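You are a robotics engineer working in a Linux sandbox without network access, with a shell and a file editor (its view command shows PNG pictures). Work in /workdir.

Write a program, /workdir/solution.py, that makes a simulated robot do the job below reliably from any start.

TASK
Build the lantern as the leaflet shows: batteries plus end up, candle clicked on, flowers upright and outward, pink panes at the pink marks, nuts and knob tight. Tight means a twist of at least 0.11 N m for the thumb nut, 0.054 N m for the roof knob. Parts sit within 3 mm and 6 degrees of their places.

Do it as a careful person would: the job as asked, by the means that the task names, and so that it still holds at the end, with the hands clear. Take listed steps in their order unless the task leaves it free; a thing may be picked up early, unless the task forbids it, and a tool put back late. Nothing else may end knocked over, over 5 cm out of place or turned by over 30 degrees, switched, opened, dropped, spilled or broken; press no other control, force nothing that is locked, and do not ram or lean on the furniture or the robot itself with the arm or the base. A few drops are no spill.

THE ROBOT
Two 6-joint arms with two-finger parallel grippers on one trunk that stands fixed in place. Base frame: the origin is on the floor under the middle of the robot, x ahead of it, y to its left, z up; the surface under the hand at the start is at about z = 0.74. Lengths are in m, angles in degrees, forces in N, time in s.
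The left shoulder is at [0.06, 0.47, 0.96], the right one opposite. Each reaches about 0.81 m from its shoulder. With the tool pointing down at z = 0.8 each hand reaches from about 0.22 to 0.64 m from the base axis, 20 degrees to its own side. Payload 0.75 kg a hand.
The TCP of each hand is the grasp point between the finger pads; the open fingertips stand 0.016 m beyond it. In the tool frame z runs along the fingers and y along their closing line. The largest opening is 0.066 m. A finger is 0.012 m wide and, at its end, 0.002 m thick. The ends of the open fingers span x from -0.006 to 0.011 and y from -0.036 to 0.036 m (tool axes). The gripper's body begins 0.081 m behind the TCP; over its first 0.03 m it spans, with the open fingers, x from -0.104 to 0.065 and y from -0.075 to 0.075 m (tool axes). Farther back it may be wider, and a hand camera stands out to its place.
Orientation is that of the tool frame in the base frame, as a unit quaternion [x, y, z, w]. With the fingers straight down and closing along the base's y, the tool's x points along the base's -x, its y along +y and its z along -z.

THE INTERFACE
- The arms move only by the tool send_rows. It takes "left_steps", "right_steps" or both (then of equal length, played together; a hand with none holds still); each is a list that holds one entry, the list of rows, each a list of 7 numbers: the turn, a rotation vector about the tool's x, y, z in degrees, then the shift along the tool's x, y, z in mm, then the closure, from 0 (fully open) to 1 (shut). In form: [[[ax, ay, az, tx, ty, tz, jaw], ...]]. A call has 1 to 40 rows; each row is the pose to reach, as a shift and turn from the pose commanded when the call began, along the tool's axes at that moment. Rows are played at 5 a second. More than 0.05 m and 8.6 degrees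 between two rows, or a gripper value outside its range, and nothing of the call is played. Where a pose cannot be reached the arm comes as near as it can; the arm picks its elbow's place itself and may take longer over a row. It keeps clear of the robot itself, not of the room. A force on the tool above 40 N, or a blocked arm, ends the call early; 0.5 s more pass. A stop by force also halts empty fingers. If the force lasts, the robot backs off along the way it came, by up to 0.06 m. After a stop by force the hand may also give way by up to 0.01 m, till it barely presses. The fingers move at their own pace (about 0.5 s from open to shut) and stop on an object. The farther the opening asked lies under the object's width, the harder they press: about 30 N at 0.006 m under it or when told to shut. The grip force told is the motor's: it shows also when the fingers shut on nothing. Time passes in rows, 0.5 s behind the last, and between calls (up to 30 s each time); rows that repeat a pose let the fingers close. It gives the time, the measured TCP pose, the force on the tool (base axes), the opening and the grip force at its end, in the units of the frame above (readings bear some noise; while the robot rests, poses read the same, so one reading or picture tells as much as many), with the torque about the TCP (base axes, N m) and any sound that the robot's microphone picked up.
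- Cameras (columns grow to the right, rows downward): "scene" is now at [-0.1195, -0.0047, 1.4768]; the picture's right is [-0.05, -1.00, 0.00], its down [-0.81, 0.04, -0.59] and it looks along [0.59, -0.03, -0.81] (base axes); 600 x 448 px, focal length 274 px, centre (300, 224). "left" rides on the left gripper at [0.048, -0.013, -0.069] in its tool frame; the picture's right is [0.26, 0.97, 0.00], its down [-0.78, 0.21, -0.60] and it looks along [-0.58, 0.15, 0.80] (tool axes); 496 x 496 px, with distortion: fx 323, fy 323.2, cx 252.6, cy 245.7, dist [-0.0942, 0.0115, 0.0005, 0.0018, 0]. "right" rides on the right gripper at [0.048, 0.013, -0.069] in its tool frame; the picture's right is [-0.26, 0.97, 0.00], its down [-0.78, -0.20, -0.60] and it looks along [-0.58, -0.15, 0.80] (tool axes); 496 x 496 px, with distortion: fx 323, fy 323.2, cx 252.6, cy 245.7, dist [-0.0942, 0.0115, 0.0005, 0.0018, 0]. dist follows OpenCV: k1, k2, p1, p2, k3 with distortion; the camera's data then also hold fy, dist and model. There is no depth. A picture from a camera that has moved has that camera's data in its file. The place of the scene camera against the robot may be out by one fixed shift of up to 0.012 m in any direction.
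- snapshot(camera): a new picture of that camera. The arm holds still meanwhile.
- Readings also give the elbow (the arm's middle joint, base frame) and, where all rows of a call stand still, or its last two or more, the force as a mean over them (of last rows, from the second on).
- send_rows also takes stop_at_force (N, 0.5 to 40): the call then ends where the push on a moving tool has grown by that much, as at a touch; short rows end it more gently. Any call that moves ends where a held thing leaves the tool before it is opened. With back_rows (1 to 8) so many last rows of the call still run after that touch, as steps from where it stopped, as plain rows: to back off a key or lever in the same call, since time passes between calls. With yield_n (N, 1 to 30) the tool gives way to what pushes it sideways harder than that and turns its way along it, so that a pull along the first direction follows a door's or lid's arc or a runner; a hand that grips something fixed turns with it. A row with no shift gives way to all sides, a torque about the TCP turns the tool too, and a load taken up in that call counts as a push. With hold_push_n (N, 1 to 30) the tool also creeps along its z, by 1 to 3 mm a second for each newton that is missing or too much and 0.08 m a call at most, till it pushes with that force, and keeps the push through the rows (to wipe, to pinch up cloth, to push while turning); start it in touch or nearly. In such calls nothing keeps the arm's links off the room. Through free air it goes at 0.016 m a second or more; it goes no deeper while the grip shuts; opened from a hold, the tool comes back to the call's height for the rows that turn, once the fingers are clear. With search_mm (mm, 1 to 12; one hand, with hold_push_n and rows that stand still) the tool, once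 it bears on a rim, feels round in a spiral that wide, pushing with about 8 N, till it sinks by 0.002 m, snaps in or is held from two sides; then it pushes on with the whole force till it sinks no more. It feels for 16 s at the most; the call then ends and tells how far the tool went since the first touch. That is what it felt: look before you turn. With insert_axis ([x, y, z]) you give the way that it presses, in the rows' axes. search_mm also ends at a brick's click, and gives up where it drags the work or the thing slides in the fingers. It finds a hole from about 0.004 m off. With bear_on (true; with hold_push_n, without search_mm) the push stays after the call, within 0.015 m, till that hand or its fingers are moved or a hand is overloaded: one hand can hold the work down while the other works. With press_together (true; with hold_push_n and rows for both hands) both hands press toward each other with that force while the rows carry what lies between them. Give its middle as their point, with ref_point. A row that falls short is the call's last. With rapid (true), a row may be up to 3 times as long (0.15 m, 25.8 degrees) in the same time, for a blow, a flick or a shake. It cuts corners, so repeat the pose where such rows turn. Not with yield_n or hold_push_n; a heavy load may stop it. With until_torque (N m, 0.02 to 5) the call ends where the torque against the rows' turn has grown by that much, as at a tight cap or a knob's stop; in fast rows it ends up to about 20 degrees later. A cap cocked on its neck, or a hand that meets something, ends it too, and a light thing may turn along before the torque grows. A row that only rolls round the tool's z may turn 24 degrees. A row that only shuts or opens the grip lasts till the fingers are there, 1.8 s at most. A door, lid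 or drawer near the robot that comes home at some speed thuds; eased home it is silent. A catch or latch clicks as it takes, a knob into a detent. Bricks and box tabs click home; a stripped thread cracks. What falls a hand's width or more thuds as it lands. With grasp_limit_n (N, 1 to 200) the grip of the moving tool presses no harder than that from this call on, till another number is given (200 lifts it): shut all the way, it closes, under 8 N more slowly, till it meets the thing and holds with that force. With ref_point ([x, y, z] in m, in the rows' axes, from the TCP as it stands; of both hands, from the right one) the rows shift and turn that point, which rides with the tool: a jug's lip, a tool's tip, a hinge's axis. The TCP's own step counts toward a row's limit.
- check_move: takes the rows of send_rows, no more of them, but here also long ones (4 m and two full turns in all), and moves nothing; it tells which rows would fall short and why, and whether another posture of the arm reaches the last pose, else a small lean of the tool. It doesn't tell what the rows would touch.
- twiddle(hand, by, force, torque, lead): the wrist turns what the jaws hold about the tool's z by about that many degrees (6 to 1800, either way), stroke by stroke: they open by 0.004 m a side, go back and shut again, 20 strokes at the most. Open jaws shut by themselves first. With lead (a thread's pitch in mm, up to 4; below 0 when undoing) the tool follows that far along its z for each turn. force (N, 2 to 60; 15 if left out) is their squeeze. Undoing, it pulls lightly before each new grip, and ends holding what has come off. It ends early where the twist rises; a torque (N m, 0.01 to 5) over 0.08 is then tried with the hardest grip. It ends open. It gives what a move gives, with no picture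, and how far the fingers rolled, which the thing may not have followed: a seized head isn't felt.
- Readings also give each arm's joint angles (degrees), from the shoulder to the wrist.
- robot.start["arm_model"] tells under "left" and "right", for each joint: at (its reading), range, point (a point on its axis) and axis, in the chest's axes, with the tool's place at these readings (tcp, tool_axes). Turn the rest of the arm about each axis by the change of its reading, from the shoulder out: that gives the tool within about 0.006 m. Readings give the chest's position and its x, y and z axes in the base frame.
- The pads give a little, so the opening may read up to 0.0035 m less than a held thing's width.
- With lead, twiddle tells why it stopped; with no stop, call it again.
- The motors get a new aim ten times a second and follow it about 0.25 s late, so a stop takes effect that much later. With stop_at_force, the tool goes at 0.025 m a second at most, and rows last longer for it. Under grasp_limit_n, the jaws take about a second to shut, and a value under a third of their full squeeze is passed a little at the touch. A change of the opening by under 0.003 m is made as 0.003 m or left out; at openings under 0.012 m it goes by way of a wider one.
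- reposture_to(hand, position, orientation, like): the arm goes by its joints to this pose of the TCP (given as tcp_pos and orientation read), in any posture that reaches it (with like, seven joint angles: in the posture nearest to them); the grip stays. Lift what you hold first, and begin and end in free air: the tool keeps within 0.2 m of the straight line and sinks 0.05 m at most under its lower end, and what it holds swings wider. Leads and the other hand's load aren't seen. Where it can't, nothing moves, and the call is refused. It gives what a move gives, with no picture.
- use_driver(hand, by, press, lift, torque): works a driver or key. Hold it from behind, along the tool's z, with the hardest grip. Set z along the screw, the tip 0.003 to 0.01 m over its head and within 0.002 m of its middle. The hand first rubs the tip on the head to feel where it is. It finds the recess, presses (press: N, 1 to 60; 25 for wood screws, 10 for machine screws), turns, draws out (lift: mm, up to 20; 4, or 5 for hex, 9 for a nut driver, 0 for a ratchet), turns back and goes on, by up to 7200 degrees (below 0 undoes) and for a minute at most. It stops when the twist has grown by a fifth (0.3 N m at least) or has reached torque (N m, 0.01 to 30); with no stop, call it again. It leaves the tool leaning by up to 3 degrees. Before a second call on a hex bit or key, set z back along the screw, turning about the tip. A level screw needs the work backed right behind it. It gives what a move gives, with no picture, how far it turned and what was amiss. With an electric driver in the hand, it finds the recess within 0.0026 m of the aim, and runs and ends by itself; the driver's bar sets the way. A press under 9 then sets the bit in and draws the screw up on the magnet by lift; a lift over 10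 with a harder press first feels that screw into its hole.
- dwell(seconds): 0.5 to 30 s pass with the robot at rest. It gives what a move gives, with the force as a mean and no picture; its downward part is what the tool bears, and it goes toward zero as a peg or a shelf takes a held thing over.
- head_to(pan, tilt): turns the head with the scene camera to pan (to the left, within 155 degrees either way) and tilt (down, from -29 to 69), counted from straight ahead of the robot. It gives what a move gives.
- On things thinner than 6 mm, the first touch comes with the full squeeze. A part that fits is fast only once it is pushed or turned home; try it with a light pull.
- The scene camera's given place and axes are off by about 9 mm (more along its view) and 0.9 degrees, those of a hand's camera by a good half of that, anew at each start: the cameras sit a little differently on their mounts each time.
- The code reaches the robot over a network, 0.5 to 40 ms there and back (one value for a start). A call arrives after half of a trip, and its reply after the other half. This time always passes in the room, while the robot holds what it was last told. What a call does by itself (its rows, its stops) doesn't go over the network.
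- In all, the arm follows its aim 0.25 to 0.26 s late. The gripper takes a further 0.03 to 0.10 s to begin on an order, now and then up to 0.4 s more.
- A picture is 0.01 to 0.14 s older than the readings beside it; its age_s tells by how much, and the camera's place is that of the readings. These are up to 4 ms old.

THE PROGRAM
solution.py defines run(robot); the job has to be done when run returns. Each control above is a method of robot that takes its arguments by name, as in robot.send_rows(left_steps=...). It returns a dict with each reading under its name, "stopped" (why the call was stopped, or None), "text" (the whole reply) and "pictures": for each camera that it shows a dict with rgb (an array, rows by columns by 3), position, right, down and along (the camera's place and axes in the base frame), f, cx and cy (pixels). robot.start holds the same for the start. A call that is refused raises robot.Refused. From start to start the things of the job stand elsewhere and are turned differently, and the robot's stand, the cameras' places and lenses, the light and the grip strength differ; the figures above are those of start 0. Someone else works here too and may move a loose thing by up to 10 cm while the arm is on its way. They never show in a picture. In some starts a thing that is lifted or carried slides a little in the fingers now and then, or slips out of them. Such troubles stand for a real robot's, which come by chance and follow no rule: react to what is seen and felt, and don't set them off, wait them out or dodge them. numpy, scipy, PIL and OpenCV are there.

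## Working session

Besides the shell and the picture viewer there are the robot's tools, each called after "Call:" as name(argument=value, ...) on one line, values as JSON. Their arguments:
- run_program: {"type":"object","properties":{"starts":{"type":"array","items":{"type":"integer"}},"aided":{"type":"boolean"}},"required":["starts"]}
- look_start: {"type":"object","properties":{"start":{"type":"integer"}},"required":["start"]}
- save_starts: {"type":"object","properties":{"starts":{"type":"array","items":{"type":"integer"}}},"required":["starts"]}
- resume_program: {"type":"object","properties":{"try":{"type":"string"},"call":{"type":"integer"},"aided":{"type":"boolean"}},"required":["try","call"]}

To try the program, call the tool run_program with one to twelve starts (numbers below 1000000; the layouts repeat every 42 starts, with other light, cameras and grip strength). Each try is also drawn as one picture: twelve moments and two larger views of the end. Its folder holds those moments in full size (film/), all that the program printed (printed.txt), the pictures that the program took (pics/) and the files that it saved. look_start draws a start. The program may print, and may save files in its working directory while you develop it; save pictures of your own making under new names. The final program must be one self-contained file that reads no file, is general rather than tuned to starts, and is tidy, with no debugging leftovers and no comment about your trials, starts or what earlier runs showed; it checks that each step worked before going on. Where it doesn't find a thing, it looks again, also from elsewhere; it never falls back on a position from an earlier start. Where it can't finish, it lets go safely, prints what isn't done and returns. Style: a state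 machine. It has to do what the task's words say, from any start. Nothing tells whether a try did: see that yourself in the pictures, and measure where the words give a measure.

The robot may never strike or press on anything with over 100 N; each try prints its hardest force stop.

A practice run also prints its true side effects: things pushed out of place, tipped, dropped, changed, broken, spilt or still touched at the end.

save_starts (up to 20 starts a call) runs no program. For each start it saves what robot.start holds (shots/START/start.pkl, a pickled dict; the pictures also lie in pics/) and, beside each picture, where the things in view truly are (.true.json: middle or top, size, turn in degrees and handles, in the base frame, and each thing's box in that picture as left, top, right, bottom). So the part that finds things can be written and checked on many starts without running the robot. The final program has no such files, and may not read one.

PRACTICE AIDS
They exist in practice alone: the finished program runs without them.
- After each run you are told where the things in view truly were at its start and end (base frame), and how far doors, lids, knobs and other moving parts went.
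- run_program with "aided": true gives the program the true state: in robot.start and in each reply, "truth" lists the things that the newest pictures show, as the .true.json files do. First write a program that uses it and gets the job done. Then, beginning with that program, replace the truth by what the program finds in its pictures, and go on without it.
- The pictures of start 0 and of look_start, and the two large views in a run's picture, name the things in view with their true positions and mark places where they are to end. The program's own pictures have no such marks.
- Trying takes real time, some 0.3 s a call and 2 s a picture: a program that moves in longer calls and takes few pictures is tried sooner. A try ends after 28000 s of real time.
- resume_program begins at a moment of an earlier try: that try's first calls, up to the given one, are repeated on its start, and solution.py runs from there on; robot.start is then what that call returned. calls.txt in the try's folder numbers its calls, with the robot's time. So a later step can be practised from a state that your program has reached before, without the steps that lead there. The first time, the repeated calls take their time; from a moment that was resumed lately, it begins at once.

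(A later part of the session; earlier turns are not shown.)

```bash
cd /workdir; cat src/s50_arm.py src/s55_cell.py src/s57_eyes.py
```

```text
from s30_vision import *


# ---------------------------------------------------------------- moving an arm

STIFFNESS = np.array([80, 225, 240, 30, 80, 9]) * 1000.0


class Trouble(Exception):
    """A step did not go as planned."""


def travel(a, b):
    """How far the hand's farthest corner moves between tool poses."""
    corners = np.array([[0, 0, 60.0], [-100, 0, -90], [0, 75, -90], [0, -75, -90]])
    return length(apply(a, corners) - apply(b, corners)).max(-1)


def subdivide(corners, step):
    """Postures along the straight joint path through the corners, about step mm apart."""
    path = [corners[0]]
    for a, b in zip(corners, corners[1:]):
        T = forward(np.linspace(a, b, 5))[0]
        path += list(np.linspace(a, b, int(travel(T[:-1], T[1:]).sum() / step) + 2)[1:])


class Arm:
    """One arm: its readings, its calibration, and commands that allow for sag and friction."""

    def __init__(self, robot, hand, kit):
        self.robot, self.hand, self.partner = robot, hand, None
        self.cal = Calibration(hand, kit)
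        self.held, self.grip, self.width = None, None, 0.0
        self.jaw = 0.0
        self.bias, self.side = np.zeros(6), np.zeros(6)
        self.friction = np.array([0.1, 0.75, 0.2, 0.1, 0.1, 0.1]) * DEG
        self.heard, self.astray = "", False
        self.read(robot.start)
        self.aim = self.q.copy()
        self.command = forward(self.q)[0]

    def read(self, reply):
        p, quaternion = (reply[f"{self.hand}_{key}"] for key in ("tcp_pos", "orientation"))
        self.q = backward(pose(1000 * np.array(p) - SHOULDER[self.hand], Rotation.from_quat(quaternion).as_matrix()))
        self.gap = 1000 * reply[f"{self.hand}_finger_gap"]
        self.force, self.torque = (np.array(reply[f"{self.hand}_{key}"]) for key in ("ft_force", "wrist_torque"))

    def call(self, control, **arguments):
        """Uses one of the robot's controls and takes both arms' readings from the reply."""
        reply = getattr(self.robot, control)(**arguments)
        self.read(reply)
        self.partner.read(reply)
        self.heard += "".join(line for line in reply["text"].splitlines() if line.startswith("heard"))
        return reply

    @property
    def tool(self):
        return self.cal.tool(self.q)

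    @property
    def shape(self):
        return gripper_shape(self.hand, self.gap)

    def sag(self, q):
        wrist = length(forward(q)[1][3, :2])
        return np.array([0, 0.0022 * wrist, 0.5, 0, 0, 0]) * DEG + self.bias

    def rows(self, commands, jaws):
        """Poses (in the shoulder's frame, as read) and closures as the argument of send_rows."""
        steps, turn = [], np.zeros(3)
        for D, jaw in zip(inverse(self.command) @ np.array(commands), jaws):
            r = rot_log(D[:3, :3])
            turn = min((r, r - 2 * np.pi * unit(r)), key=lambda v: length(v - turn))
            steps.append([float(v) for v in (*turn / DEG, *D[:3, 3], jaw)])
        return {f"{self.hand}_steps": [steps]}

    def reaches(self, postures):
        """Asks the robot whether it would follow a path of postures to the end."""
        picks = np.unique(np.linspace(0, len(postures) - 1, 36).astype(int))
        commands = [forward(q - self.sag(q))[0] for q in np.asarray(postures)[picks]]
        try:
            return "short" not in self.robot.check_move(**self.rows(commands, [self.jaw] * len(commands)))["text"]
        except self.robot.Refused:
            return False

    def send(self, commands, jaw=None, **options):
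        """Plays poses as rows; returns why the robot stopped, or None."""
        jaws = np.broadcast_to(self.jaw if jaw is None else jaw, len(commands))
        rows, last = [], self.command
        for T, closure in zip(commands, jaws):
            x = offset(T, last)
            n = int(max(length(x[:3]) / 48, length(x[3:]) / (8.3 * DEG))) + 1
            rows += [(nudged(last, x * k / n), closure) for k in range(1, n + 1)]
            last = T
        for first in range(0, len(rows), 40):
            reply = self.call("send_rows", **self.rows(*zip(*rows[first:first + 40])), **options)
            self.command, self.jaw = rows[first:first + 40][-1]
            stopped = reply["stopped"] or ("out of reach" if "out of reach" in reply["text"] else None)
            if stopped:
                self.resume()
                self.astray = True
                return stopped
        return None

    def resume(self):
        """After the robot has set its own aim, takes the present posture as the one commanded."""
        self.aim, self.side = self.q.copy(), np.zeros(6)
        self.command = forward(self.q - self.sag(self.q))[0]

    def play(self, postures, jaw=None, rest=1, strain=0.0, **options):
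        """Goes through postures, one per row, leading each moving joint by its friction and by a strain."""
        commands = []
        for q in postures:
            step = q - self.aim
            self.side = np.where(np.abs(step) > 0.04 * DEG, np.sign(step), self.side)
            self.aim = q
            commands.append(forward(q - self.sag(q) + self.side * self.friction + strain)[0])
        return self.send(commands + commands[-1:] * rest, jaw, **options)

    def strain(self, point, force):
        """How far the joints give when the hand pushes down at a point with a force."""
        return -force * self.cal.by_joints(self.aim, point)[2] / STIFFNESS

    def adapt(self, before):
        """Learns sag and friction from where a slow move through free air came to rest."""
        miss = np.clip(self.q - self.aim, -DEG, DEG) * ((self.aim - before) * self.side > 0.5 * DEG)
        self.bias += 0.2 * miss
        self.friction = np.clip(self.friction - 0.15 * miss * self.side, 0, 1.2 * DEG)

    def sweep(self, corners, speed=40.0, jaw=None):
        """A move through free air along a joint path, easing in and out."""
        path = subdivide([self.aim, *corners], 4.0)
        T = forward(path)[0]
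        turns = length(Rotation.from_matrix(T[1:, :3, :3] @ np.swapaxes(T[:-1, :3, :3], 1, 2)).as_rotvec())
        way = np.r_[0, np.cumsum(np.maximum(length(np.diff(T[:, :3, 3], axis=0)), turns / DEG * 5.5) + 1e-6)]
        n = int(way[-1] / speed) + 3
        pace = np.minimum(np.minimum(np.arange(1, n + 1), np.arange(n, 0, -1)), 3) + 0.0
        marks = np.cumsum(pace) / pace.sum() * way[-1]
        return self.play(np.stack([np.interp(marks, way, path[:, j]) for j in range(6)], 1), jaw)

    def line(self, goal, step, start=None):
        """Postures that take the tool straight to the goal."""
        start = self.cal.tool(self.aim) if start is None else start
        x = offset(goal, start)
        n = int(travel(goal, start) / step) + 1
        postures = self.cal.joints(np.array([nudged(start, x * k / n) for k in range(1, n + 1)]))
        if joint_room(postures).min() < -6 * DEG:
            raise Trouble("the arm does not reach")
        return postures

    def glide(self, goal, step=8.0, free=False, **options):
        """A straight move, step mm a row."""
        before = self.aim
        stopped = self.play(self.line(goal, step), **options)
        if free and not stopped:
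            self.adapt(before)
        return stopped

    def miss(self, goal, point):
        return apply(self.tool, point) - apply(goal, point)

    def settle(self, goal, point, tolerance=1.0, height=2.0, tries=4, correction=0.0):
        """Corrects the aim in free air until a point of the tool is read to be where the goal has it.

        Returns the correction, which is best kept for the next few millimetres.
        """
        correction = correction + np.zeros(3)
        for _ in range(tries):
            miss = self.miss(goal, point)
            miss *= np.r_[[length(miss[:2]) > tolerance] * 2, abs(miss[2]) > height]
            if not miss.any():
                break
            correction -= 0.7 * miss
            if length(correction) > 14:
                raise Trouble(f"the {self.hand} hand is held back by something")
            if self.glide(shifted(goal, correction), 4.0, rest=0):
                raise Trouble(f"the {self.hand} arm was stopped")
        return correction

    def relax(self):
        """Stops pushing on whatever the hand touches."""
        pushing = self.command
        self.resume()
        command, self.command = self.command, pushing
        self.send([command])

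    def open_to(self, gap):
        jaw = float(np.clip(1 - gap / WIDEST, 0, 1))
        if abs(jaw - self.jaw) > 0.03:
            self.send([self.command] * 2, jaw)

    def shut(self, force=200):
        self.send([self.command] * 3, 1.0, grasp_limit_n=force)

    def repose(self, q):
        """Commands a posture outright, which also makes the commanded pose known again."""
        self.aim, self.side, self.astray = q, np.zeros(6), False
        self.command = forward(q - self.sag(q))[0]
        self.call("reposture_to", hand=self.hand, position=list((self.command[:3, 3] + SHOULDER[self.hand]) / 1000),
                  orientation=list(Rotation.from_matrix(self.command[:3, :3]).as_quat()))
from s50_arm import *


# ---------------------------------------------------------------- the work cell: room to move, and looking

class Cell:
    """Both arms and all that is known to be around them."""

    def __init__(self, robot, kit):
        self.robot, self.kit = robot, kit
        self.arms = [Arm(robot, hand, kit) for hand in HANDS]
        self.arms[0].partner, self.arms[1].partner = self.arms[::-1]
        surroundings = Shape()
        surroundings.solid(apply(inverse(kit), cuboid((-200, 175), (-700, 700), (700, 845))), 40)
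        surroundings.solid([(x, y, z) for x, z in ((215, TABLE), (270, 270), (400, TABLE)) for y in (-200, 200)], 20)
        self.racks, self.ground = (racks_shape(), np.eye(4)), (ground_shape(), np.eye(4))
        self.fixed = [self.racks, self.ground, (surroundings, np.eye(4))]
        self.base = Part(BASE, np.eye(4))
        self.parts = [self.base]
        self.random = np.random.default_rng(0)

    def snapshot(self, camera):
        return Picture(self.robot.snapshot(camera=camera)["pictures"][camera])

    def holder(self, part):
        return next((arm for arm in self.arms if arm.held is part), None)

    def things(self, without=()):
        """All that stands still."""
        held = [arm.held for arm in self.arms]
        return self.fixed + [(p.shape, p.pose) for p in self.parts if p.pose is not None and p not in held and p not in without]

    def burden(self, arm, without=()):
        """A forearm, its gripper and what that holds, as things."""
        load = [(arm.held.shape, arm.tool @ arm.grip)] if arm.held and arm.held not in without else []
        return [(FOREARM_SHAPE, arm.cal.forearm(arm.q)), (arm.shape, arm.tool)] + load

    def room(self, arm, q, enough=25.0, reserved=()):
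        """The clearance of the arm, with what it holds, in each of the postures."""
        other = arm.partner
        things, T = self.things() + self.burden(other) + list(reserved), arm.cal.tool(q)
        gap = np.minimum(clearance(arm.shape, T, things, enough), clearance(FOREARM_SHAPE, arm.cal.forearm(q), things, enough))
        if arm.held:
            gap = np.minimum(gap, clearance(arm.held.shape, T @ arm.grip, things, enough))
        return np.minimum(gap, self.elbow_room(arm, q, other.q))

    def apart(self, arm, q):
        """The clearance between the arm in each of the postures and the other arm."""
        things = self.burden(arm.partner)
        return np.minimum.reduce([clearance(arm.shape, arm.cal.tool(q), things, 60.0), self.elbow_room(arm, q, arm.partner.q) + 15,
                                  clearance(FOREARM_SHAPE, arm.cal.forearm(q), things, 60.0)])

    def elbow_room(self, arm, q, other_q):
        """The clearance between the two arms' links."""
        blend = np.array([[np.interp(t, range(4), row) for row in np.eye(4)] for t in np.r_[0.5, 0.75, np.linspace(1, 3, 9)]])
        mine, theirs = (blend @ a.cal.skeleton(np.atleast_2d(joints)) for a, joints in ((arm, q), (arm.partner, other_q)))
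        return length(mine[:, :, None] - theirs[:, None]).min((1, 2)) - 85

    def route(self, arm, goal, margin=20.0):
        """The corners of a joint path to the goal that keeps clear of everything, or None."""
        start = arm.aim
        ends = self.room(arm, np.array([start, goal]), margin)
        if ends[1] < 0.5:
            return None

        def clear(corners):
            path = subdivide([start, *corners], 10.0)
            T = arm.cal.tool(path)
            need = np.minimum.reduce([ends[0] - 1 + 0.2 * travel(T, T[0]), ends[1] - 1 + 0.2 * travel(T, T[-1]), 0 * T[:, 0, 0] + margin])
            return all((self.room(arm, path[k::3], margin) >= need[k::3]).all() for k in range(min(3, len(path))))

        def escapes(q):
            T = arm.cal.tool(q)
            moves = [h * UP - d * T[:3, 2] for h, d in ((40, 0), (0, 50), (90, 0), (60, 50), (140, 40))]
            firsts = [[]] + [[v] for v in arm.cal.joints(shifted(T, np.array(moves))) if joint_room(v) > -5 * DEG]
            return firsts + [way + [(way or [q])[-1] - (0, a * DEG, 0, 0, 0, 0)] for way in firsts[:3] for a in (10, 22, 40)]

        options = [a + b[::-1] + [goal] for a in escapes(start) for b in escapes(goal)]
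        options.sort(key=lambda c: np.abs(np.diff([start, *c], axis=0) * (2, 2, 1.5, 0.6, 0.6, 0.4)).max(1).sum() + 0.1 * len(c))
        for _ in range(60):
            via = (start + goal) / 2 + self.random.normal((0, -20, 0, 0, 0, 0), (15, 15, 20, 30, 25, 40)) * DEG
            ways = escapes(start), escapes(goal)
            first, last = (way[self.random.integers(len(way))] for way in ways)
            options.append(first + [np.clip(via, JOINT_LOW, JOINT_HIGH)] + last[::-1] + [goal])
        free = itertools.islice((corners for corners in options if clear(corners)), 4)
        return next((corners for corners in free if arm.reaches(subdivide([start, *corners], 25.0))), None)

    def try_going(self, arm, goal, margin=20.0):
        """Moves an arm to a posture round all that is in the way, if there is such a way."""
        if arm.astray and self.room(arm, arm.q[None])[0] > 15:
            arm.repose(arm.q)
        corners = self.route(arm, goal, margin)
        stopped = corners and arm.sweep(corners, 28.0 if arm.held else 40.0)
        if stopped:
            raise Trouble(f"the {arm.hand} arm was stopped: {stopped}")
        return bool(corners)

    def go(self, arm, goal):
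        """Moves an arm to a posture; the other one makes way if it must and can."""
        other = arm.partner
        if not other.held and not self.parked(other):
            if self.apart(arm, goal)[0] > 40 and self.try_going(arm, goal):
                return
            self.park(other)
        if not self.try_going(arm, goal) and not self.try_going(arm, goal, 9.0):
            raise Trouble(f"no free way for the {arm.hand} arm")

    def rest_posture(self, arm):
        return np.array([-8 if arm.hand == "left" else 8, -28, 105, 0, 75, 0]) * DEG

    def parked(self, arm):
        return np.abs(arm.aim - self.rest_posture(arm)).max() < 3 * DEG

    def park(self, arm):
        if not self.parked(arm) and not any(self.try_going(arm, self.rest_posture(arm), margin) for margin in (20.0, 6.0)):
            raise Trouble(f"the {arm.hand} arm cannot withdraw")

from s55_cell import *


# ---------------------------------------------------------------- looking with the hands' cameras

class Eyes:
    """Takes pictures, and by them keeps both arms' calibration and the base's place up to date (a Kalman filter)."""

    def __init__(self, cell):
        self.cell = cell
        self.cov = np.diag(np.r_[Calibration.DOUBT, Calibration.DOUBT, 3, 3, 1.5 * DEG] ** 2)
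        self.looks = dict.fromkeys(HANDS, 0)

    def columns(self, arm):
        return slice(0, 18) if arm.hand == "left" else slice(18, 36)

    def disturb(self, shift=2.0):
        """The base lies loose on the mat, and may have been moved."""
        self.cov[36:, 36:] += np.diag([shift, shift, 0.5 * shift * DEG]) ** 2

    def update(self, H, S, found, info):
        """Takes in a fit whose prior S came from the unknowns by H; without info only the estimate moves."""
        gain = self.cov @ H.T @ np.linalg.inv(S)
        x = gain @ found
        if info is not None:
            self.cov = self.cov - gain @ (S - np.linalg.inv(np.linalg.inv(S) + info)) @ gain.T
            self.cov = (self.cov + self.cov.T) / 2
        for arm in self.cell.arms:
            arm.cal.adjust(x[self.columns(arm)])
        centre = self.cell.base.pose[:3, 3]
        move = pose(centre + np.r_[x[36:38], 0], rot_z(x[38])) @ pose(-centre)
        for part in self.cell.parts:
            if part.built:
                part.pose = move @ part.pose

    def see_fingers(self, arm, picture):
        """The fingers' edges tell where the camera sits on the tool."""
        H = np.zeros((6, 39))
        H[:, self.columns(arm)][:, 12:] = -lever(-arm.cal.mount[:3, 3])
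        S = H @ self.cov @ H.T + spread(0.3, 0.02)
        match = Fit([(picture, arm.cal.mount, [])], [(finger_edges(arm.gap), np.eye(4))]).solve(np.eye(4), S)
        if match.share > 0.55:
            self.update(H, S, offset(match.pose, np.eye(4)), match.info)

    def match_group(self, arm, picture, group, on_base, cov, noise):
        """Fits a group of things in the camera's frame; returns the match, and H and S for an update."""
        cell, C = self.cell, arm.cal.camera(arm.q)
        back = inverse(C)
        H = np.zeros((6, 39))
        H[:, self.columns(arm)] = -arm.cal.slopes(arm.q)
        if on_base:
            H[:, 36:] = lever(C[:3, 3] - cell.base.pose[:3, 3])[:, [0, 1, 5]]
        H = turned(back[:3, :3]) @ H
        S = H @ cov @ H.T + spread(0.35 * noise, 0.09 * noise)
        others = [t for t in cell.things() if t is not cell.ground and all(t[1] is not T for _, T in group)]
        others += [t for a in cell.arms for t in cell.burden(a)]
        fit = Fit([(picture, np.eye(4), [(s, back @ T) for s, T in others])], [(s, back @ T) for s, T in group])
        return fit.solve(np.eye(4), S, 12 if np.trace(S[:3, :3]) > 100 else 3), H, S

    def see_landmark(self, arm, picture, landmark, doubt=0.0, least=0.42):
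        """Fits "base", "racks" or the whole "kit", with a doubt added to that of the unknowns.

        Returns the share of edges found, or None if too few are in sight; from a share of least on, the fit is taken in.
        """
        cell, cov = self.cell, self.cov + doubt
        for rough in (True, False):
            group = {"racks": [cell.racks], "base": [(p.shape, p.pose) for p in cell.parts if p.built and p.kind in (BASE, FRAME)],
                     "kit": [cell.racks] + [(p.shape, p.pose) for p in cell.parts if p.pose is not None and not cell.holder(p)]}[landmark]
            match, H, S = self.match_group(arm, picture, group, landmark == "base", cov, 5.0 if landmark == "kit" else 1.0)
            if match.count < (60 if np.trace(S[:3, :3]) < 100 else 200):
                return None
            if match.share < least:
                return match.share
            found, seen = offset(match.pose, np.eye(4)), match.pose @ inverse(arm.cal.camera(arm.q)) @ group[0][1]
            rough = rough and length(found[3:]) > DEG
            self.cov = cov
            self.update(H, S, found, None if rough else match.info)
            if not rough:
                picture.camera = (cell.base.pose if landmark == "base" else group[0][1]) @ inverse(seen)
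                return match.share

    def look(self, arm, picture=None):
        """Takes a picture with an arm's camera and finds where it was taken from."""
        cell = self.cell
        picture = picture or cell.snapshot(arm.hand)
        if not arm.held and self.looks[arm.hand] < 5:
            self.see_fingers(arm, picture)
        columns = np.arange(39)[self.columns(arm)]
        self.cov[columns[6:12], columns[6:12]] += (0.008 * DEG) ** 2
        picture.camera = arm.cal.camera(arm.q)
        picture.hands = [t for a in cell.arms for t in cell.burden(a, cell.parts)]
        picture.shares = shares = {}
        if self.looks[arm.hand] < 3:
            shares["kit"] = self.see_landmark(arm, picture, "kit")
        if self.looks[arm.hand] or (shares["kit"] or 0) > 0.42:
            shares.update((landmark, self.see_landmark(arm, picture, landmark)) for landmark in ("racks", "base"))
        for shift in (8.0, 40.0):
            if (shares.get("base") or 1) < 0.42:
                doubt = np.diag(np.r_[np.zeros(36), shift, shift, 0.25 * shift * DEG] ** 2)
                share = self.see_landmark(arm, picture, "base", doubt, 0.55) or 0
                shares["base"] = share if share > 0.55 else shares["base"]
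        self.looks[arm.hand] += (shares.get("base") or 0) > 0.5
        return picture

    def viewpoints(self, arm, target, points, distances, elevation, avoid, seen_through, reserved):
        """Free postures from which the camera, aimed at the target, sees most points, not along the lines to avoid."""
        cell = self.cell
        heading, dip, roll, distance = combinations(np.arange(0, 360, 20) * DEG, np.arange(10, 90, 12) * DEG,
                                                    np.arange(0, 360, 30) * DEG, distances)
        R = aimed(heading, np.pi / 2 - dip, roll)
        sight = R[..., 2]
        cameras = pose(target - distance[:, None] * sight, R @ rot_x(-14 * DEG))
        q = arm.cal.joints(cameras @ inverse(arm.cal.mount))
        cost = 2.5 * np.abs(dip - elevation * DEG) + 0.25 * np.abs(q - arm.aim).sum(1) + 0.002 * distance
        for line in avoid:
            cost += 3 * np.abs(sight @ unit(line)) ** 2
        order = np.flatnonzero(joint_room(q) > 3 * DEG)
        order = order[np.argsort(cost[order])]
        things, found = cell.things(seen_through) + cell.burden(arm.partner, seen_through), []
        for batch in np.array_split(order, len(order) // 40 + 1):
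            if not len(batch) or len(found) > 100 or (len(found) > 5 and cost[batch[0]] > min(found)[0]):
                break
            for k in batch[cell.room(arm, q[batch], 22.0, reserved) >= 22]:
                eye, Q = cameras[k, :3, 3], apply(inverse(cameras[k]), points)
                hidden = np.abs(Q[:, :2]).max(1) > 0.75 * Q[:, 2]
                for shape, T in things + [(arm.shape, arm.cal.tool(q[k])), (FOREARM_SHAPE, arm.cal.forearm(q[k]))]:
                    hidden |= shape.hides(apply(inverse(T), eye), apply(inverse(T), points - 2 * sight[k]))
                found.append((cost[k] + 8 * hidden.mean(), k))
        return [q[k] for _, k in sorted(found)]

    def watch(self, arm, target, points, elevation=30, avoid=(), seen_through=(), distances=(160, 210, 270), reserved=()):
        """Takes a picture of the points from a good place, or returns None."""
        arm.open_to(WIDEST)
        postures = self.viewpoints(arm, np.asarray(target, float), np.asarray(points, float), distances, elevation, avoid, seen_through, reserved)
        for q in postures[:2] + postures[2:20:4]:
            if self.cell.try_going(arm, q):
                return self.look(arm)
        return None

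    def base_marks(self):
        return apply(self.cell.base.pose, np.vstack([square(0, 0, DECK + 1, 150, 150), ring(0, 0, DECK + 1, 70, 4)]))

    def measure(self, part, pictures, prior, cov, keep=3):
        """Fits a part's pose to pictures; returns the pose and the share of its edges that were found."""
        others = [thing for thing in self.cell.things([part]) if thing is not self.cell.ground]
        slack = 0.3, 1 / length(np.ptp(part.shape.skin, axis=0))
        match = Fit([(p, p.camera, others + p.hands) for p in pictures], [(part.shape, np.eye(4))], slack).solve(prior, cov, keep)
        return match.pose, match.share
```

```bash
cd /workdir; cat src/s60_plan.py
```

```text
from s57_eyes import *


# ---------------------------------------------------------------- choosing grips

NEVER = 1e3
HOVER = 12.0


class Stance:
    """How an arm holds a part at one place: the poses, and the way in and out for the open hand."""

    def __init__(self, arm, part_pose, tool, width, opening, way, cost):
        self.arm, self.part_pose, self.tool, self.width = arm, part_pose, tool, width
        self.opening, self.way, self.cost = opening, way, cost


class Stroke:
    """A grip on a round part and the angles about the upright between which the arm can swing it, clockwise."""

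    def __init__(self, arm, grip, width, first, angle, cost):
        self.arm, self.grip, self.width, self.first, self.angle, self.cost = arm, grip, width, first, angle, cost

    def tools(self, centre, start=0.0, end=1.0, sink=0.0):
        """The tool's poses, about 7.5 degrees apart, along a share of the stroke."""
        share = np.linspace(0, 1, int(abs(end - start) * self.angle / (7.4 * DEG)) + 2)
        angles = self.first - (start + (end - start) * share) * self.angle
        return pose(centre - sink * share[:, None] * UP, rot_z(angles)) @ self.grip

    def postures(self, *way):
        return self.arm.cal.joints(self.tools(*way))


def reach_cost(q):
    room = joint_room(q)
    return np.where(room > 0, 5 * np.exp(-np.maximum(room, 0) / (3 * DEG)) + np.exp(-np.maximum(room, 0) / (12 * DEG)), NEVER)


def gap_cost(gap, least):
    return np.where(gap > least, 3 * np.exp(-np.maximum(gap - least, 0) / 4), NEVER)


class Planner:
    """Finds a chain of grips that brings a part to its place, by hand-overs or set-downs if need be."""

    def __init__(self, cell):
        self.cell = cell

    def stances(self, arm, part, places, tools, widths, rise, play, reserved=()):
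        """For each grip the best stance with the part at one of the places, or None.

        The hand must be able to rise by rise with the part, and to come and go opened by play.
        """
        things, itself = self.cell.things([part]) + list(reserved), [(part.shape, np.eye(4))]
        best = [None] * len(tools)
        for width in np.unique(widths):
            g, v = combinations(np.flatnonzero(widths == width), range(len(places)))
            T = places[v] @ tools[g]
            heights = np.linspace(0, rise, int(rise / 30) + 2)
            cost = np.max([reach_cost(arm.cal.joints(shifted(T, h * UP))) for h in (0, rise)], 0)
            g, v, T, cost = (a[cost < NEVER] for a in (g, v, T, cost))
            opening = min(WIDEST, width + play)
            hand, gap = gripper_shape(arm.hand, opening), np.full(len(T), 14.0)
            gap = np.minimum(gap, clearance(FOREARM_SHAPE, arm.cal.forearm(arm.cal.joints(T)), things, 22.0) - 8) if len(T) else gap
            for shape, h in [(hand, 0)] + [(gripper_shape(arm.hand, width), h) for h in heights[1:]]:
                k = np.flatnonzero(gap > 0)
                if len(k):
                    gap[k] = np.minimum(gap[k], clearance(shape, shifted(T[k], h * UP), things, 14.0) + (h > 0))
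            g, v, T, cost, gap = (a[gap > 0] for a in (g, v, T, cost, gap))
            if not len(T):
                continue
            upward = unit(UP - T[:, 2, 1:2] * T[:, :3, 1])
            for way in (-T[:, :3, 2], unit(upward - T[:, :3, 2]), upward):
                free = gap
                for d in (12, 25, 45):
                    free = np.minimum(free, clearance(hand, shifted(T, d * way), things, 14.0) + 0.05 * d)
                free = np.where(clearance(hand, inverse(places[v]) @ shifted(T, 45 * way), itself, 8.0) < 2, -1, free)
                total = np.maximum(cost, reach_cost(arm.cal.joints(shifted(T, 45 * way)))) + gap_cost(free, 0.5)
                for k in np.flatnonzero(total < NEVER):
                    if best[g[k]] is None or total[k] < best[g[k]].cost - 0.05:
                        best[g[k]] = Stance(arm, places[v[k]], T[k], width, opening, way[k], total[k])
        return best

    def ranked(self, part, places, rise, play):
        """(arm, number of the grip, stance) for all grips that serve at one of the places, best first."""
        kind, found = part.kind, []
        for arm in self.cell.arms:
            for g, stance in enumerate(self.stances(arm, part, places, kind.tools, kind.widths, rise, play)):
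                if stance:
                    stance.cost += kind.costs[g] / 2
                    found.append((arm, g, stance))
        return sorted(found, key=lambda entry: entry[2].cost)

    def meeting(self, part, giver, held, width, taker, g):
        """Where and how the taker can get grip g on a part that the giver holds by the tool pose held."""
        kind = part.kind
        wanted = kind.variants(np.eye(4)) @ kind.tools[g]
        opening = min(WIDEST, kind.widths[g] + 16)
        mine, theirs = gripper_shape(giver.hand, min(WIDEST, width + 12)), gripper_shape(taker.hand, opening)
        gap = np.min([clearance(theirs, wanted @ pose((0, 0, -d)), [(mine, held)], 12.0) for d in (0, 20)], 0)
        best = None, NEVER
        for k in np.argsort(-gap, kind="stable")[:6]:
            if gap[k] < 3:
                break
            heading, pitch, roll, x, y = combinations(np.arange(-100, 101, 20) * DEG, np.arange(10, 111, 20) * DEG,
                                                      np.arange(0, 360, 30) * DEG, (400, 470), (-120, 0, 120))
            toward = -1 if giver.hand == "left" else 1
            T = inverse(self.cell.kit) @ pose(np.c_[x, y, 1060 + 0 * x], aimed(toward * 70 * DEG + heading, pitch, roll))
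            place = T @ inverse(held)
            q_giver, q_taker = giver.cal.joints(T), taker.cal.joints(place @ wanted[k])
            cost = (gap_cost(gap[k], 3) + reach_cost(q_giver) + reach_cost(q_taker) + 0.5 * (1 - place[:, 2, 2])
                    + reach_cost(taker.cal.joints(place @ wanted[k] @ pose((0, 0, -50))))
                    + reach_cost(giver.cal.joints(T @ pose((0, 0, -50)))))
            for n in np.argsort(cost)[:8]:
                if cost[n] < best[1] and self.cell.elbow_room(giver, q_giver[n], q_taker[n])[0] > 15:
                    things = self.cell.things([part])
                    if min(clearance(shape, at, things)[0] for shape, at in
                           ((mine, T[n]), (theirs, place[n] @ wanted[k]), (part.shape, place[n]))) > 22:
                        tool = place[n] @ wanted[k]
                        best = (q_giver[n], Stance(taker, place[n], tool, kind.widths[g], opening, -tool[:3, 2], cost[n])), cost[n]
        return best

    def free_spots(self, part):
        """Poses in which the part can stand on the mat with the most room around it."""
        x, y = combinations(np.arange(MAT[0] + 30, MAT[1] - 20, 15), np.arange(MAT[2] + 40, MAT[3] - 30, 15))
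        spots = pose(np.c_[x, y, 0 * x])
        things = [thing for thing in self.cell.things([part]) if thing is not self.cell.ground]
        merit = clearance(part.shape, spots, things, 45.0) - 0.04 * np.abs(y + self.cell.kit[1, 3])
        chosen = []
        while len(chosen) < 5 and merit.max() > -5:
            chosen.append(spots[merit.argmax()])
            merit[length(spots[:, :3, 3] - chosen[-1][:3, 3]) < 60] = -9
        return chosen

    def strokes(self, arm, part, centre):
        """For each grip from above, the widest turn that the arm can give a round part at centre; best first."""
        kind, n, step, found = part.kind, 48, 7.5 * DEG, []
        things = self.cell.things([part])
        for tool, width in zip(kind.tools, kind.widths):
            pitch = angle_between(tool[:3, 2], -UP)
            T = pose(centre, rot_z(np.arange(n) * step)) @ tool
            q = arm.cal.joints(T)
            room = np.minimum(joint_room(q), joint_room(arm.cal.joints(shifted(T, 14 * UP))))
            k = np.flatnonzero(room > 3 * DEG)
            if pitch > 65 * DEG or not len(k):
                continue
            free = np.zeros(n, bool)
            free[k] = np.minimum(clearance(gripper_shape(arm.hand, width + 11), T[k], things, 5.0) + 8,
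                                 clearance(FOREARM_SHAPE, arm.cal.forearm(q[k]), things, 12.0)) > 9
            joined = free & np.roll(free, -1) & (np.abs(q - np.roll(q, -1, 0)).max(1) < 20 * DEG)
            runs = [next((m for m in range(20) if not joined[(first + m) % n]), 20) for first in range(n)]
            first = max(range(n), key=lambda i: (runs[i], room[np.arange(i, i + runs[i] + 1) % n].min()))
            if runs[first] > 4:
                found.append(Stroke(arm, tool, width, (first + runs[first]) * step, runs[first] * step, 20 / runs[first] + 0.5 * pitch))
        return sorted(found, key=lambda stroke: stroke.cost)

    def first_step(self, part, goal):
        """The next move of the cheapest chain for a part: (name of the state, what it needs)."""
        kind = part.kind
        ends = self.ranked(part, goal.places, goal.rise, goal.play)
        holder = self.cell.holder(part)
        if holder:
            held = inverse(holder.grip)
            direct = self.stances(holder, part, goal.places, held[None], np.array([holder.width]), goal.rise, goal.play)[0]
            begins = [(holder, held, holder.width, 0.0, direct, None)]
        else:
            direct = {(arm, g): stance for arm, g, stance in ends}
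            begins = [(arm, kind.tools[g], kind.widths[g], stance.cost, direct.get((arm, g)), stance)
                      for arm, g, stance in self.ranked(part, kind.variants(part.pose), 30, 14)]
        best = min([(cost + end.cost, ("place", end), pick) for _, _, _, cost, end, pick in begins if end],
                   key=lambda chain: chain[0], default=(NEVER, None, None))
        for extra, step in ((4, self.by_hand_over), (5, self.by_set_down), (9, self.by_two_hand_overs)):
            if best[0] > extra + 1 and begins and ends and not (holder and direct):
                chains = [(cost + extra, *rest) for cost, *rest in step(part, begins, ends, best[0] - extra)]
                best = min([best] + chains, key=lambda chain: chain[0])
        if best[1] is None:
            raise Trouble(f"found no way to bring the {kind.name} to its place")
        self.chain = best
        return best[1] if holder else ("pick", best[2])

    def by_hand_over(self, part, begins, ends, bound):
        pairs = [(begin[3] + end[2].cost, begin, end) for begin in begins for end in ends if begin[0] is not end[0]]
        pairs.sort(key=lambda pair: pair[0] - 0.02 * min(60, length(apply(pair[1][1], PAD) - apply(part.kind.tools[pair[2][1]], PAD)))
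                   - angle_between(pair[1][1][:3, 2], part.kind.tools[pair[2][1]][:3, 2]) / 2)
        found = 0
        for cost, (giver, held, width, _, _, pick), (taker, g, _) in pairs[:300]:
            if cost < bound and found < 6:
                meeting, more = self.meeting(part, giver, held, width, taker, g)
                if meeting:
                    found += 1
                    yield cost + more, ("hand_over", meeting), pick

    def by_two_hand_overs(self, part, begins, ends, bound):
        kind = part.kind
        for giver, held, width, cost, _, pick in begins[:3]:
            taker = giver.partner
            for g in np.argsort(kind.tools[:, :3, 2] @ held[:3, 2] - 0.01 * length(kind.tools[:, :3, 3] - held[:3, 3]))[:40:4]:
                meeting, more = self.meeting(part, giver, held, width, taker, g)
                if meeting:
                    onward = self.by_hand_over(part, [(taker, kind.tools[g], kind.widths[g], cost + more, None, None)], ends, bound)
                    for total, _, _ in itertools.islice(onward, 1):
                        yield total, ("hand_over", meeting), pick
                        return

    def by_set_down(self, part, begins, ends, bound):
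        kind = part.kind
        if kind in (POST, BATTERY, FRAME, *PANES):
            return
        for spot in self.free_spots(part):
            places, onward, there = kind.variants(spot), NEVER, []
            for arm in self.cell.arms:
                grips = [(g, end) for owner, g, end in ends if owner is arm][:12]
                mine = [begin for begin in begins if begin[0] is arm][:12]
                if grips:
                    index = [g for g, _ in grips]
                    again = self.stances(arm, part, places, kind.tools[index], kind.widths[index], 30, 14)
                    onward = min([onward] + [stance.cost + end.cost for stance, (_, end) in zip(again, grips) if stance])
                if mine:
                    there += zip(mine, self.stances(arm, part, places, *(np.array([begin[n] for begin in mine]) for n in (1, 2)), 30, 10))
            for begin, stance in there:
                if stance and onward < bound:
                    yield begin[3] + stance.cost + onward, ("set_down", stance), begin[5]


class Goal:
    """Where a part belongs, against a part built in before it.

    It meets the mouth of its seat depth above that pose, and is let go drop above it with the fingers opened by play.
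    """

    def __init__(self, kind, parent, relative, depth, drop=0.0, play=8.0, hover=HOVER):
        self.kind, self.parent, self.relative = kind, parent, relative
        self.depth, self.drop, self.play, self.rise = depth, drop, play, depth - drop + hover

    @property
    def pose(self):
        T = self.parent.pose @ self.relative
        return pose(T[:3, 3], turn_onto(T[:3, 2], UP) @ T[:3, :3])

    @property
    def places(self):
        return self.kind.variants(shifted(self.pose, self.drop * UP))
```

```bash
cd /workdir; cat src/s70_skills.py
```

```text
from s60_plan import *


# ---------------------------------------------------------------- handling parts

def note(*words):
    print(*[np.round(w, 2) if isinstance(w, (float, np.ndarray)) else w for w in words])


def show(x):
    return np.r_[x[:3], x[3:] / DEG]


def swept(arm, opening, tools):
    """The room that an arm needs along some poses of its tool, as things."""
    forearms = arm.cal.forearm(arm.cal.joints(np.array(tools)[::2]))
    return [(gripper_shape(arm.hand, opening), T) for T in tools] + [(FOREARM_SHAPE, T) for T in forearms]


class Skills:
    """Picking, passing on and putting down parts, each checked by the readings and the cameras."""

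    def __init__(self, cell, eyes, planner):
        self.cell, self.eyes, self.planner = cell, eyes, planner

    def approach(self, stance, tool):
        """Brings the open hand from where it waits round the part."""
        arm, near = stance.arm, shifted(tool, 14 * stance.way)
        if arm.glide(near, 6.0, free=True):
            raise Trouble("the hand was stopped on its way to a part")
        tool_aim = shifted(tool, arm.settle(near, PAD, 1.5, 3.0, 2) * 0.5)
        arm.glide(tool_aim, 3.0)
        for _ in range(3):
            miss = arm.miss(tool, PAD)
            if length(miss) < 2:
                break
            tool_aim = shifted(tool_aim, -0.7 * np.clip(miss, -4, 4))
            arm.glide(tool_aim, 3.0, rest=0)
        note("  approach miss", arm.miss(tool, PAD))

    def grasp(self, part, stance, T):
        """Shuts the hand on a part that is at T."""
        arm = stance.arm
        arm.shut()
        note("  gap", arm.gap, "of", stance.width)
        if not -5 < arm.gap - stance.width < 3 or arm.gap < 0.3:
            arm.open_to(stance.opening)
            self.withdraw(stance)
            return False
        grip, nominal = inverse(arm.tool) @ T, inverse(stance.tool) @ stance.part_pose
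        pinch = apply(inverse(nominal), PAD)
        R = turn_onto(grip[:3, :3] @ nominal[1, :3], np.array([0, 1.0, 0])) @ grip[:3, :3]
        arm.held, arm.width, arm.grip = part, stance.width, pose(apply(grip, pinch) * (1, 0, 1) - R @ pinch, R)
        return True

    def withdraw(self, stance):
        arm = stance.arm
        arm.glide(shifted(arm.cal.tool(arm.aim), 45 * stance.way), 6.0, free=True)

    def feel(self, arm, pictures=(), loose=1.0):
        """Finds how the held part sits in the fingers, by the hand's own camera and any other pictures."""
        pictures = [self.eyes.look(arm), *[p for p in pictures if p]]
        prior = arm.tool @ arm.grip
        J = lever(prior[:3, 3] - apply(arm.tool, PAD)) @ turned(arm.tool[:3, :3])
        T, share = self.eyes.measure(arm.held, pictures, prior, J @ spread((2 * loose, 0.6, 2 * loose), (1.5, 4 * loose, 1.5)) @ J.T)
        note("  in hand", share, show(np.linalg.solve(J, offset(T, prior))), [{k[0]: v and int(100 * v) for k, v in p.shares.items()} for p in pictures], show(offset(self.cell.base.pose, np.eye(4)))[[0, 1, 5]])
        if share > 0.35:
            arm.grip = inverse(arm.tool) @ T
        return share > 0.35

    def pick(self, part, stance):
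        arm, cell = stance.arm, self.cell
        arm.open_to(stance.opening)
        cell.go(arm, arm.cal.joints(shifted(stance.tool, 45 * stance.way)))
        T, share = self.eyes.measure(part, [self.eyes.look(arm)], stance.part_pose, spread((1.5, 1.5, 0.5), (1, 1, 1.5)))
        note("  before grasp", share, show(offset(T, stance.part_pose)))
        if share < 0.35:
            raise Trouble(f"the {part.kind.name} is not where it was")
        part.pose = T
        self.approach(stance, T @ inverse(stance.part_pose) @ stance.tool)
        if not self.grasp(part, stance, T):
            raise Trouble(f"missed the {part.kind.name}")
        arm.glide(shifted(arm.cal.tool(arm.aim), 32 * UP), 5.0, free=True)
        self.feel(arm)

    def hand_over(self, part, q, stance):
        cell, taker = self.cell, stance.arm
        giver = taker.partner
        cell.park(taker)
        cell.go(giver, q)
        grip = inverse(stance.part_pose) @ stance.tool
        taker.open_to(stance.opening)
        cell.go(taker, taker.cal.joints(giver.tool @ giver.grip @ grip @ pose((0, 0, -50))))
        self.feel(giver, [self.eyes.look(taker)])
        T = giver.tool @ giver.grip
        self.approach(stance, T @ grip)
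        if not self.grasp(part, stance, giver.tool @ giver.grip):
            raise Trouble(f"missed the {part.kind.name}")
        giver.held = None
        giver.open_to(giver.width + 12)
        giver.glide(giver.cal.tool(giver.aim) @ pose((0, 0, -50)), 6.0, free=True)
        self.feel(taker, [self.eyes.look(giver)])

    def present(self, goal, stance, above):
        """Brings the held part over its seat and the other camera beside it; returns that camera's picture, or None."""
        cell, arm = self.cell, stance.arm
        top = goal.drop + goal.rise
        cell.go(arm, arm.cal.joints(above(top)))
        mouth = goal.pose[:3, 3] + goal.depth * UP
        rim = apply(shifted(goal.pose, goal.depth * UP), np.vstack([goal.kind.foot, goal.kind.foot + 14 * UP]))
        way = [above(h) for h in np.linspace(top, goal.drop - 4, 4)]
        way.append(shifted(way[-1], 45 * stance.way))
        postures, reserved = arm.cal.joints(np.array(way)), swept(arm, stance.opening, way)
        side = self.eyes.watch(arm.partner, mouth - 0.2 * (mouth[2] - 60) * UP, np.vstack([rim, self.eyes.base_marks()]), 30,
                               [(mouth - arm.cal.camera(arm.q)[:3, 3]) * (1, 1, 0)], [arm.held], reserved=reserved)
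        if side and arm.reaches(postures):
            return side
        cell.park(arm.partner)
        return None

    def seek(self, arm, target, point, aside, sunk=3.0, weights=np.diag([1, 1, 0])):
        """Lowers a point of the held part into the mouth that it has reached at target(0), dragging it over the rim if need be."""
        for drag in range(3):
            arm.glide(shifted(target(aside), -(sunk + 3) * UP) @ inverse(arm.grip), 1.0 if drag else 2.0)
            miss = apply(arm.tool @ arm.grip, point) - apply(target(0 * aside), point)
            note("  entered", miss)
            if miss[2] < -sunk:
                return aside
            miss = weights @ miss
            aside = aside - unit(miss) * (length(miss) + 1.0)
        return None

    def align(self, arm, T, point, heights):
        """Comes down over the pose T by stages, centring a point of the held part; returns the correction needed."""
        aside = np.zeros(3)
        for h in heights:
            tool = shifted(T, h * UP) @ inverse(arm.grip)
            arm.glide(shifted(tool, 0.5 * aside), 3.0, free=not aside.any())
            aside = arm.settle(tool, apply(arm.grip, point), 0.8 if h == heights[-1] else 1.3, 3.0, correction=0.5 * aside) * (1, 1, 0)
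            note("  hover miss", arm.miss(tool, apply(arm.grip, point)), aside)
        return aside

    def enter(self, arm, goal, mouth):
        aside = self.align(arm, mouth, np.zeros(3), [4])
        return self.seek(arm, lambda d: shifted(mouth, d), np.zeros(3), aside, min(3.0, goal.depth / 2, goal.depth - goal.drop)) is not None

    def enter_grooves(self, arm, mouth, side):
        """A pane goes in with one corner first, is pushed to the bottom of that groove, and then gets the other corner in."""
        first, second = np.array([0, -side * 43.5, 0]), np.array([0, side * 43.5, 0])
        normal, along = mouth[:3, 0], side * mouth[:3, 1]
        weights = np.outer(normal, normal) + 0.3 * np.outer(along, along)
        leaning = shifted(mouth @ pose(first, rot_x(side * 6 * DEG)) @ pose(-first), 1.5 * along)
        aside = self.align(arm, leaning, first, [16, 4])
        aside = self.seek(arm, lambda d: shifted(leaning, d), first, aside, 3.0, weights)
        if aside is None:
            return False
        arm.glide(shifted(leaning, aside - 4 * along - 6 * UP) @ inverse(arm.grip), 1.5)
        level = shifted(mouth @ pose(second, rot_x(side * 2 * DEG)) @ pose(-second), aside - 2 * along)

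        def swung(d):
            return shifted(level @ pose(first, rot_z(-side * (d @ normal) / 87)) @ pose(-first), (d @ along) * along)

        return self.seek(arm, swung, second, np.zeros(3), 3.0, weights) is not None

    def place(self, part, goal, stance):
        eyes, arm = self.eyes, stance.arm
        variant = inverse(shifted(goal.pose, goal.drop * UP)) @ stance.part_pose

        def above(h):
            return shifted(goal.pose @ variant, h * UP) @ inverse(arm.grip)

        side = self.present(goal, stance, above)
        for attempt in range(6):
            self.feel(arm, [side])
            mouth = above(goal.depth) @ arm.grip
            entered = self.enter_grooves(arm, mouth, (-1) ** attempt) if goal.kind in PANES else self.enter(arm, goal, mouth)
            eyes.disturb(1.0)
            if entered and goal.kind in PANES:
                arm.glide(above(goal.depth - 14), 2.0)
                self.feel(arm, [side and eyes.look(arm.partner)])
                entered = apply(arm.tool @ arm.grip, goal.kind.foot)[:, 2].max() < mouth[2, 3] - 4
            if entered:
                break
            arm.glide(above(goal.drop + goal.rise - 4), 4.0)
            side = side and eyes.look(arm.partner)
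        else:
            raise Trouble(f"the {part.kind.name} does not go in")
        if goal.drop - 4 < goal.depth - 6:
            arm.glide(above(goal.drop - 4), 5.0)
        note("  down", arm.miss(above(0), arm.grip[:3, 3]))
        eyes.disturb()

    def click(self, arm):
        """Presses the held part straight down, harder and harder, until it is heard to snap home."""
        arm.heard = ""
        point, q = (arm.tool @ arm.grip)[:3, 3], arm.q.copy()
        arm.aim = q
        for force in (8, 14, 20, 25, 30, 35, 40):
            arm.play([q] * 2, strain=arm.strain(point, force))
            note("  press", force, (arm.tool @ arm.grip)[:3, 3] - point, arm.force)
            if "snap" in arm.heard:
                break
        self.eyes.disturb(3.0)
        return "snap" in arm.heard

    def release(self, stance):
        arm = stance.arm
        part = arm.held
        arm.relax()
        part.pose, arm.held = arm.tool @ arm.grip, None
        arm.open_to(stance.opening)
        self.withdraw(stance)

    def gauge(self, part, goal, arms):
        """Finds a nut or knob on its thread; returns how high it stands over its seat."""
        self.eyes.disturb(1.5)
        pictures = [self.eyes.look(arm) for arm in arms]
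        prior = pose(np.r_[goal.pose[:2, 3], part.pose[2, 3]])
        T, share = self.eyes.measure(part, pictures, prior, spread((0.7, 0.7, 1.5), 1))
        if share < 0.3:
            raise Trouble(f"the {part.kind.name} is not on its thread")
        part.pose = pose(T[:3, 3])
        return T[2, 3] - goal.pose[2, 3]

    def regrip(self, stroke, centre, start, end, force):
        """Swings the open hand back from one share of the stroke to another and grips with the force."""
        arm = stroke.arm
        arm.open_to(stroke.width + 11)
        if arm.play(stroke.postures(centre + 0.5 * UP, start, end)):
            raise Trouble("the turning hand was stopped")
        if force:
            arm.shut(force)
            if abs(arm.gap - stroke.width) > 4:
                raise Trouble("the turning hand missed its grip")

    def run_down(self, part, goal, stroke, cameras):
        """Turns a nut or knob with a light grip, stroke by stroke, until it sits on its seat and sinks no more."""
        arm, strokes = stroke.arm, int(np.ceil(250 * DEG / stroke.angle))
        heights = [self.gauge(part, goal, cameras)]
        while len(heights) < 3 or heights[-3] - heights[-1] > 0.45:
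            home = -self.cell.base.pose[:3, 3]
            for _ in range(strokes):
                self.regrip(stroke, part.pose[:3, 3], 1, 0, 12)
                if arm.play(stroke.postures(part.pose[:3, 3] + 0.5 * UP + min(0.1, 0.8 / length(home)) * home, 0, 1, 1.5)):
                    raise Trouble("the turning hand was stopped")
            arm.open_to(stroke.width + 11)
            heights.append(self.gauge(part, goal, cameras))
            note("  height", heights[-1], part.pose[:2, 3] - goal.pose[:2, 3], show(offset(self.cell.base.pose, np.eye(4)))[[0, 1, 5]])
        if heights[-1] > 1.2:
            raise Trouble(f"the {part.kind.name} does not run down its thread")

    def twists(self, stroke, centre, shares):
        """Turns on step by step, and yields the twist about the upright that is read after each step."""
        arm = stroke.arm
        for start, end in zip(shares, shares[1:]):
            if arm.play(stroke.postures(centre, start, end)[1:]):
                raise Trouble("the turning hand was stopped")
            yield arm.torque @ arm.tool[:3, 2] / arm.tool[2, 2]

    def tighten(self, part, goal, stroke, cameras, needed):
        """Turns with the hardest grip, in small steps, until the twist is well over what is needed; returns that twist."""
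        arm, best = stroke.arm, 0.0
        shares = 0.5 + np.arange(-5, 6) * min(0.1, 4 * DEG / stroke.angle)
        self.regrip(stroke, part.pose[:3, 3], 1, shares[0], 0)
        idle = np.median(list(self.twists(stroke, part.pose[:3, 3], shares[::2])))
        for _ in range(4):
            self.regrip(stroke, part.pose[:3, 3], shares[-1], shares[0], 200)
            last = 0.0
            for twist in self.twists(stroke, part.pose[:3, 3], shares):
                best, last = max(best, min(last, twist - idle)), twist - idle
                self.eyes.disturb(3); self.eyes.look(cameras[0]); note("    twist", last, idle, show(offset(self.cell.base.pose, np.eye(4)))[[0, 1, 5]], [t["yaw"] for t in self.cell.robot.truth if length(np.array(t["centre"]) * 1e3 - apply(self.cell.kit, part.middle)) < 10])
                if best > 1.5 * needed:
                    break
            arm.open_to(stroke.width + 11)
            self.gauge(part, goal, cameras)
            if best > 1.5 * needed:
                break
        if best < needed:
            raise Trouble(f"the {part.kind.name} does not get tight")
        return best

    def take_up(self, stroke, part):
        """Brings the open hand round a nut or knob, at the end of its stroke."""
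        arm = stroke.arm
        tool = stroke.tools(part.pose[:3, 3])[-1]
        arm.open_to(stroke.width + 11)
        self.cell.go(arm, arm.cal.joints(shifted(tool, 14 * UP - 12 * tool[:3, 2])))
        return tool

    def screw(self, part, goal):
        cell = self.cell
        stroke = min((s for arm in cell.arms for s in self.planner.strokes(arm, part, goal.pose[:3, 3])[:1]), key=lambda s: s.cost)
        arm, centre = stroke.arm, part.pose[:3, 3]
        note("  stroke", arm.hand, stroke.first / DEG, stroke.angle / DEG, angle_between(stroke.grip[:3, 2], -UP) / DEG)
        tool = self.take_up(stroke, part)
        marks = np.vstack([apply(part.pose, ring(0, 0, 6, 11, 8)), self.eyes.base_marks()])
        side = self.eyes.watch(arm.partner, centre - 30 * UP, marks, 15, seen_through=[part], reserved=swept(arm, 40, stroke.tools(centre)[::2]))
        if not side or not arm.reaches(stroke.postures(centre, 1, 0)):
            cell.park(arm.partner)
            side = None
        cameras = [arm.partner, arm] if side else [arm]
        self.gauge(part, goal, cameras)
        arm.glide(stroke.tools(part.pose[:3, 3])[-1], 3.0, free=True)
        self.run_down(part, goal, stroke, cameras)
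        self.tighten(part, goal, stroke, cameras, 0.11)
        arm.glide(shifted(arm.cal.tool(arm.aim), 14 * UP - 12 * tool[:3, 2]), 5.0, free=True)
```

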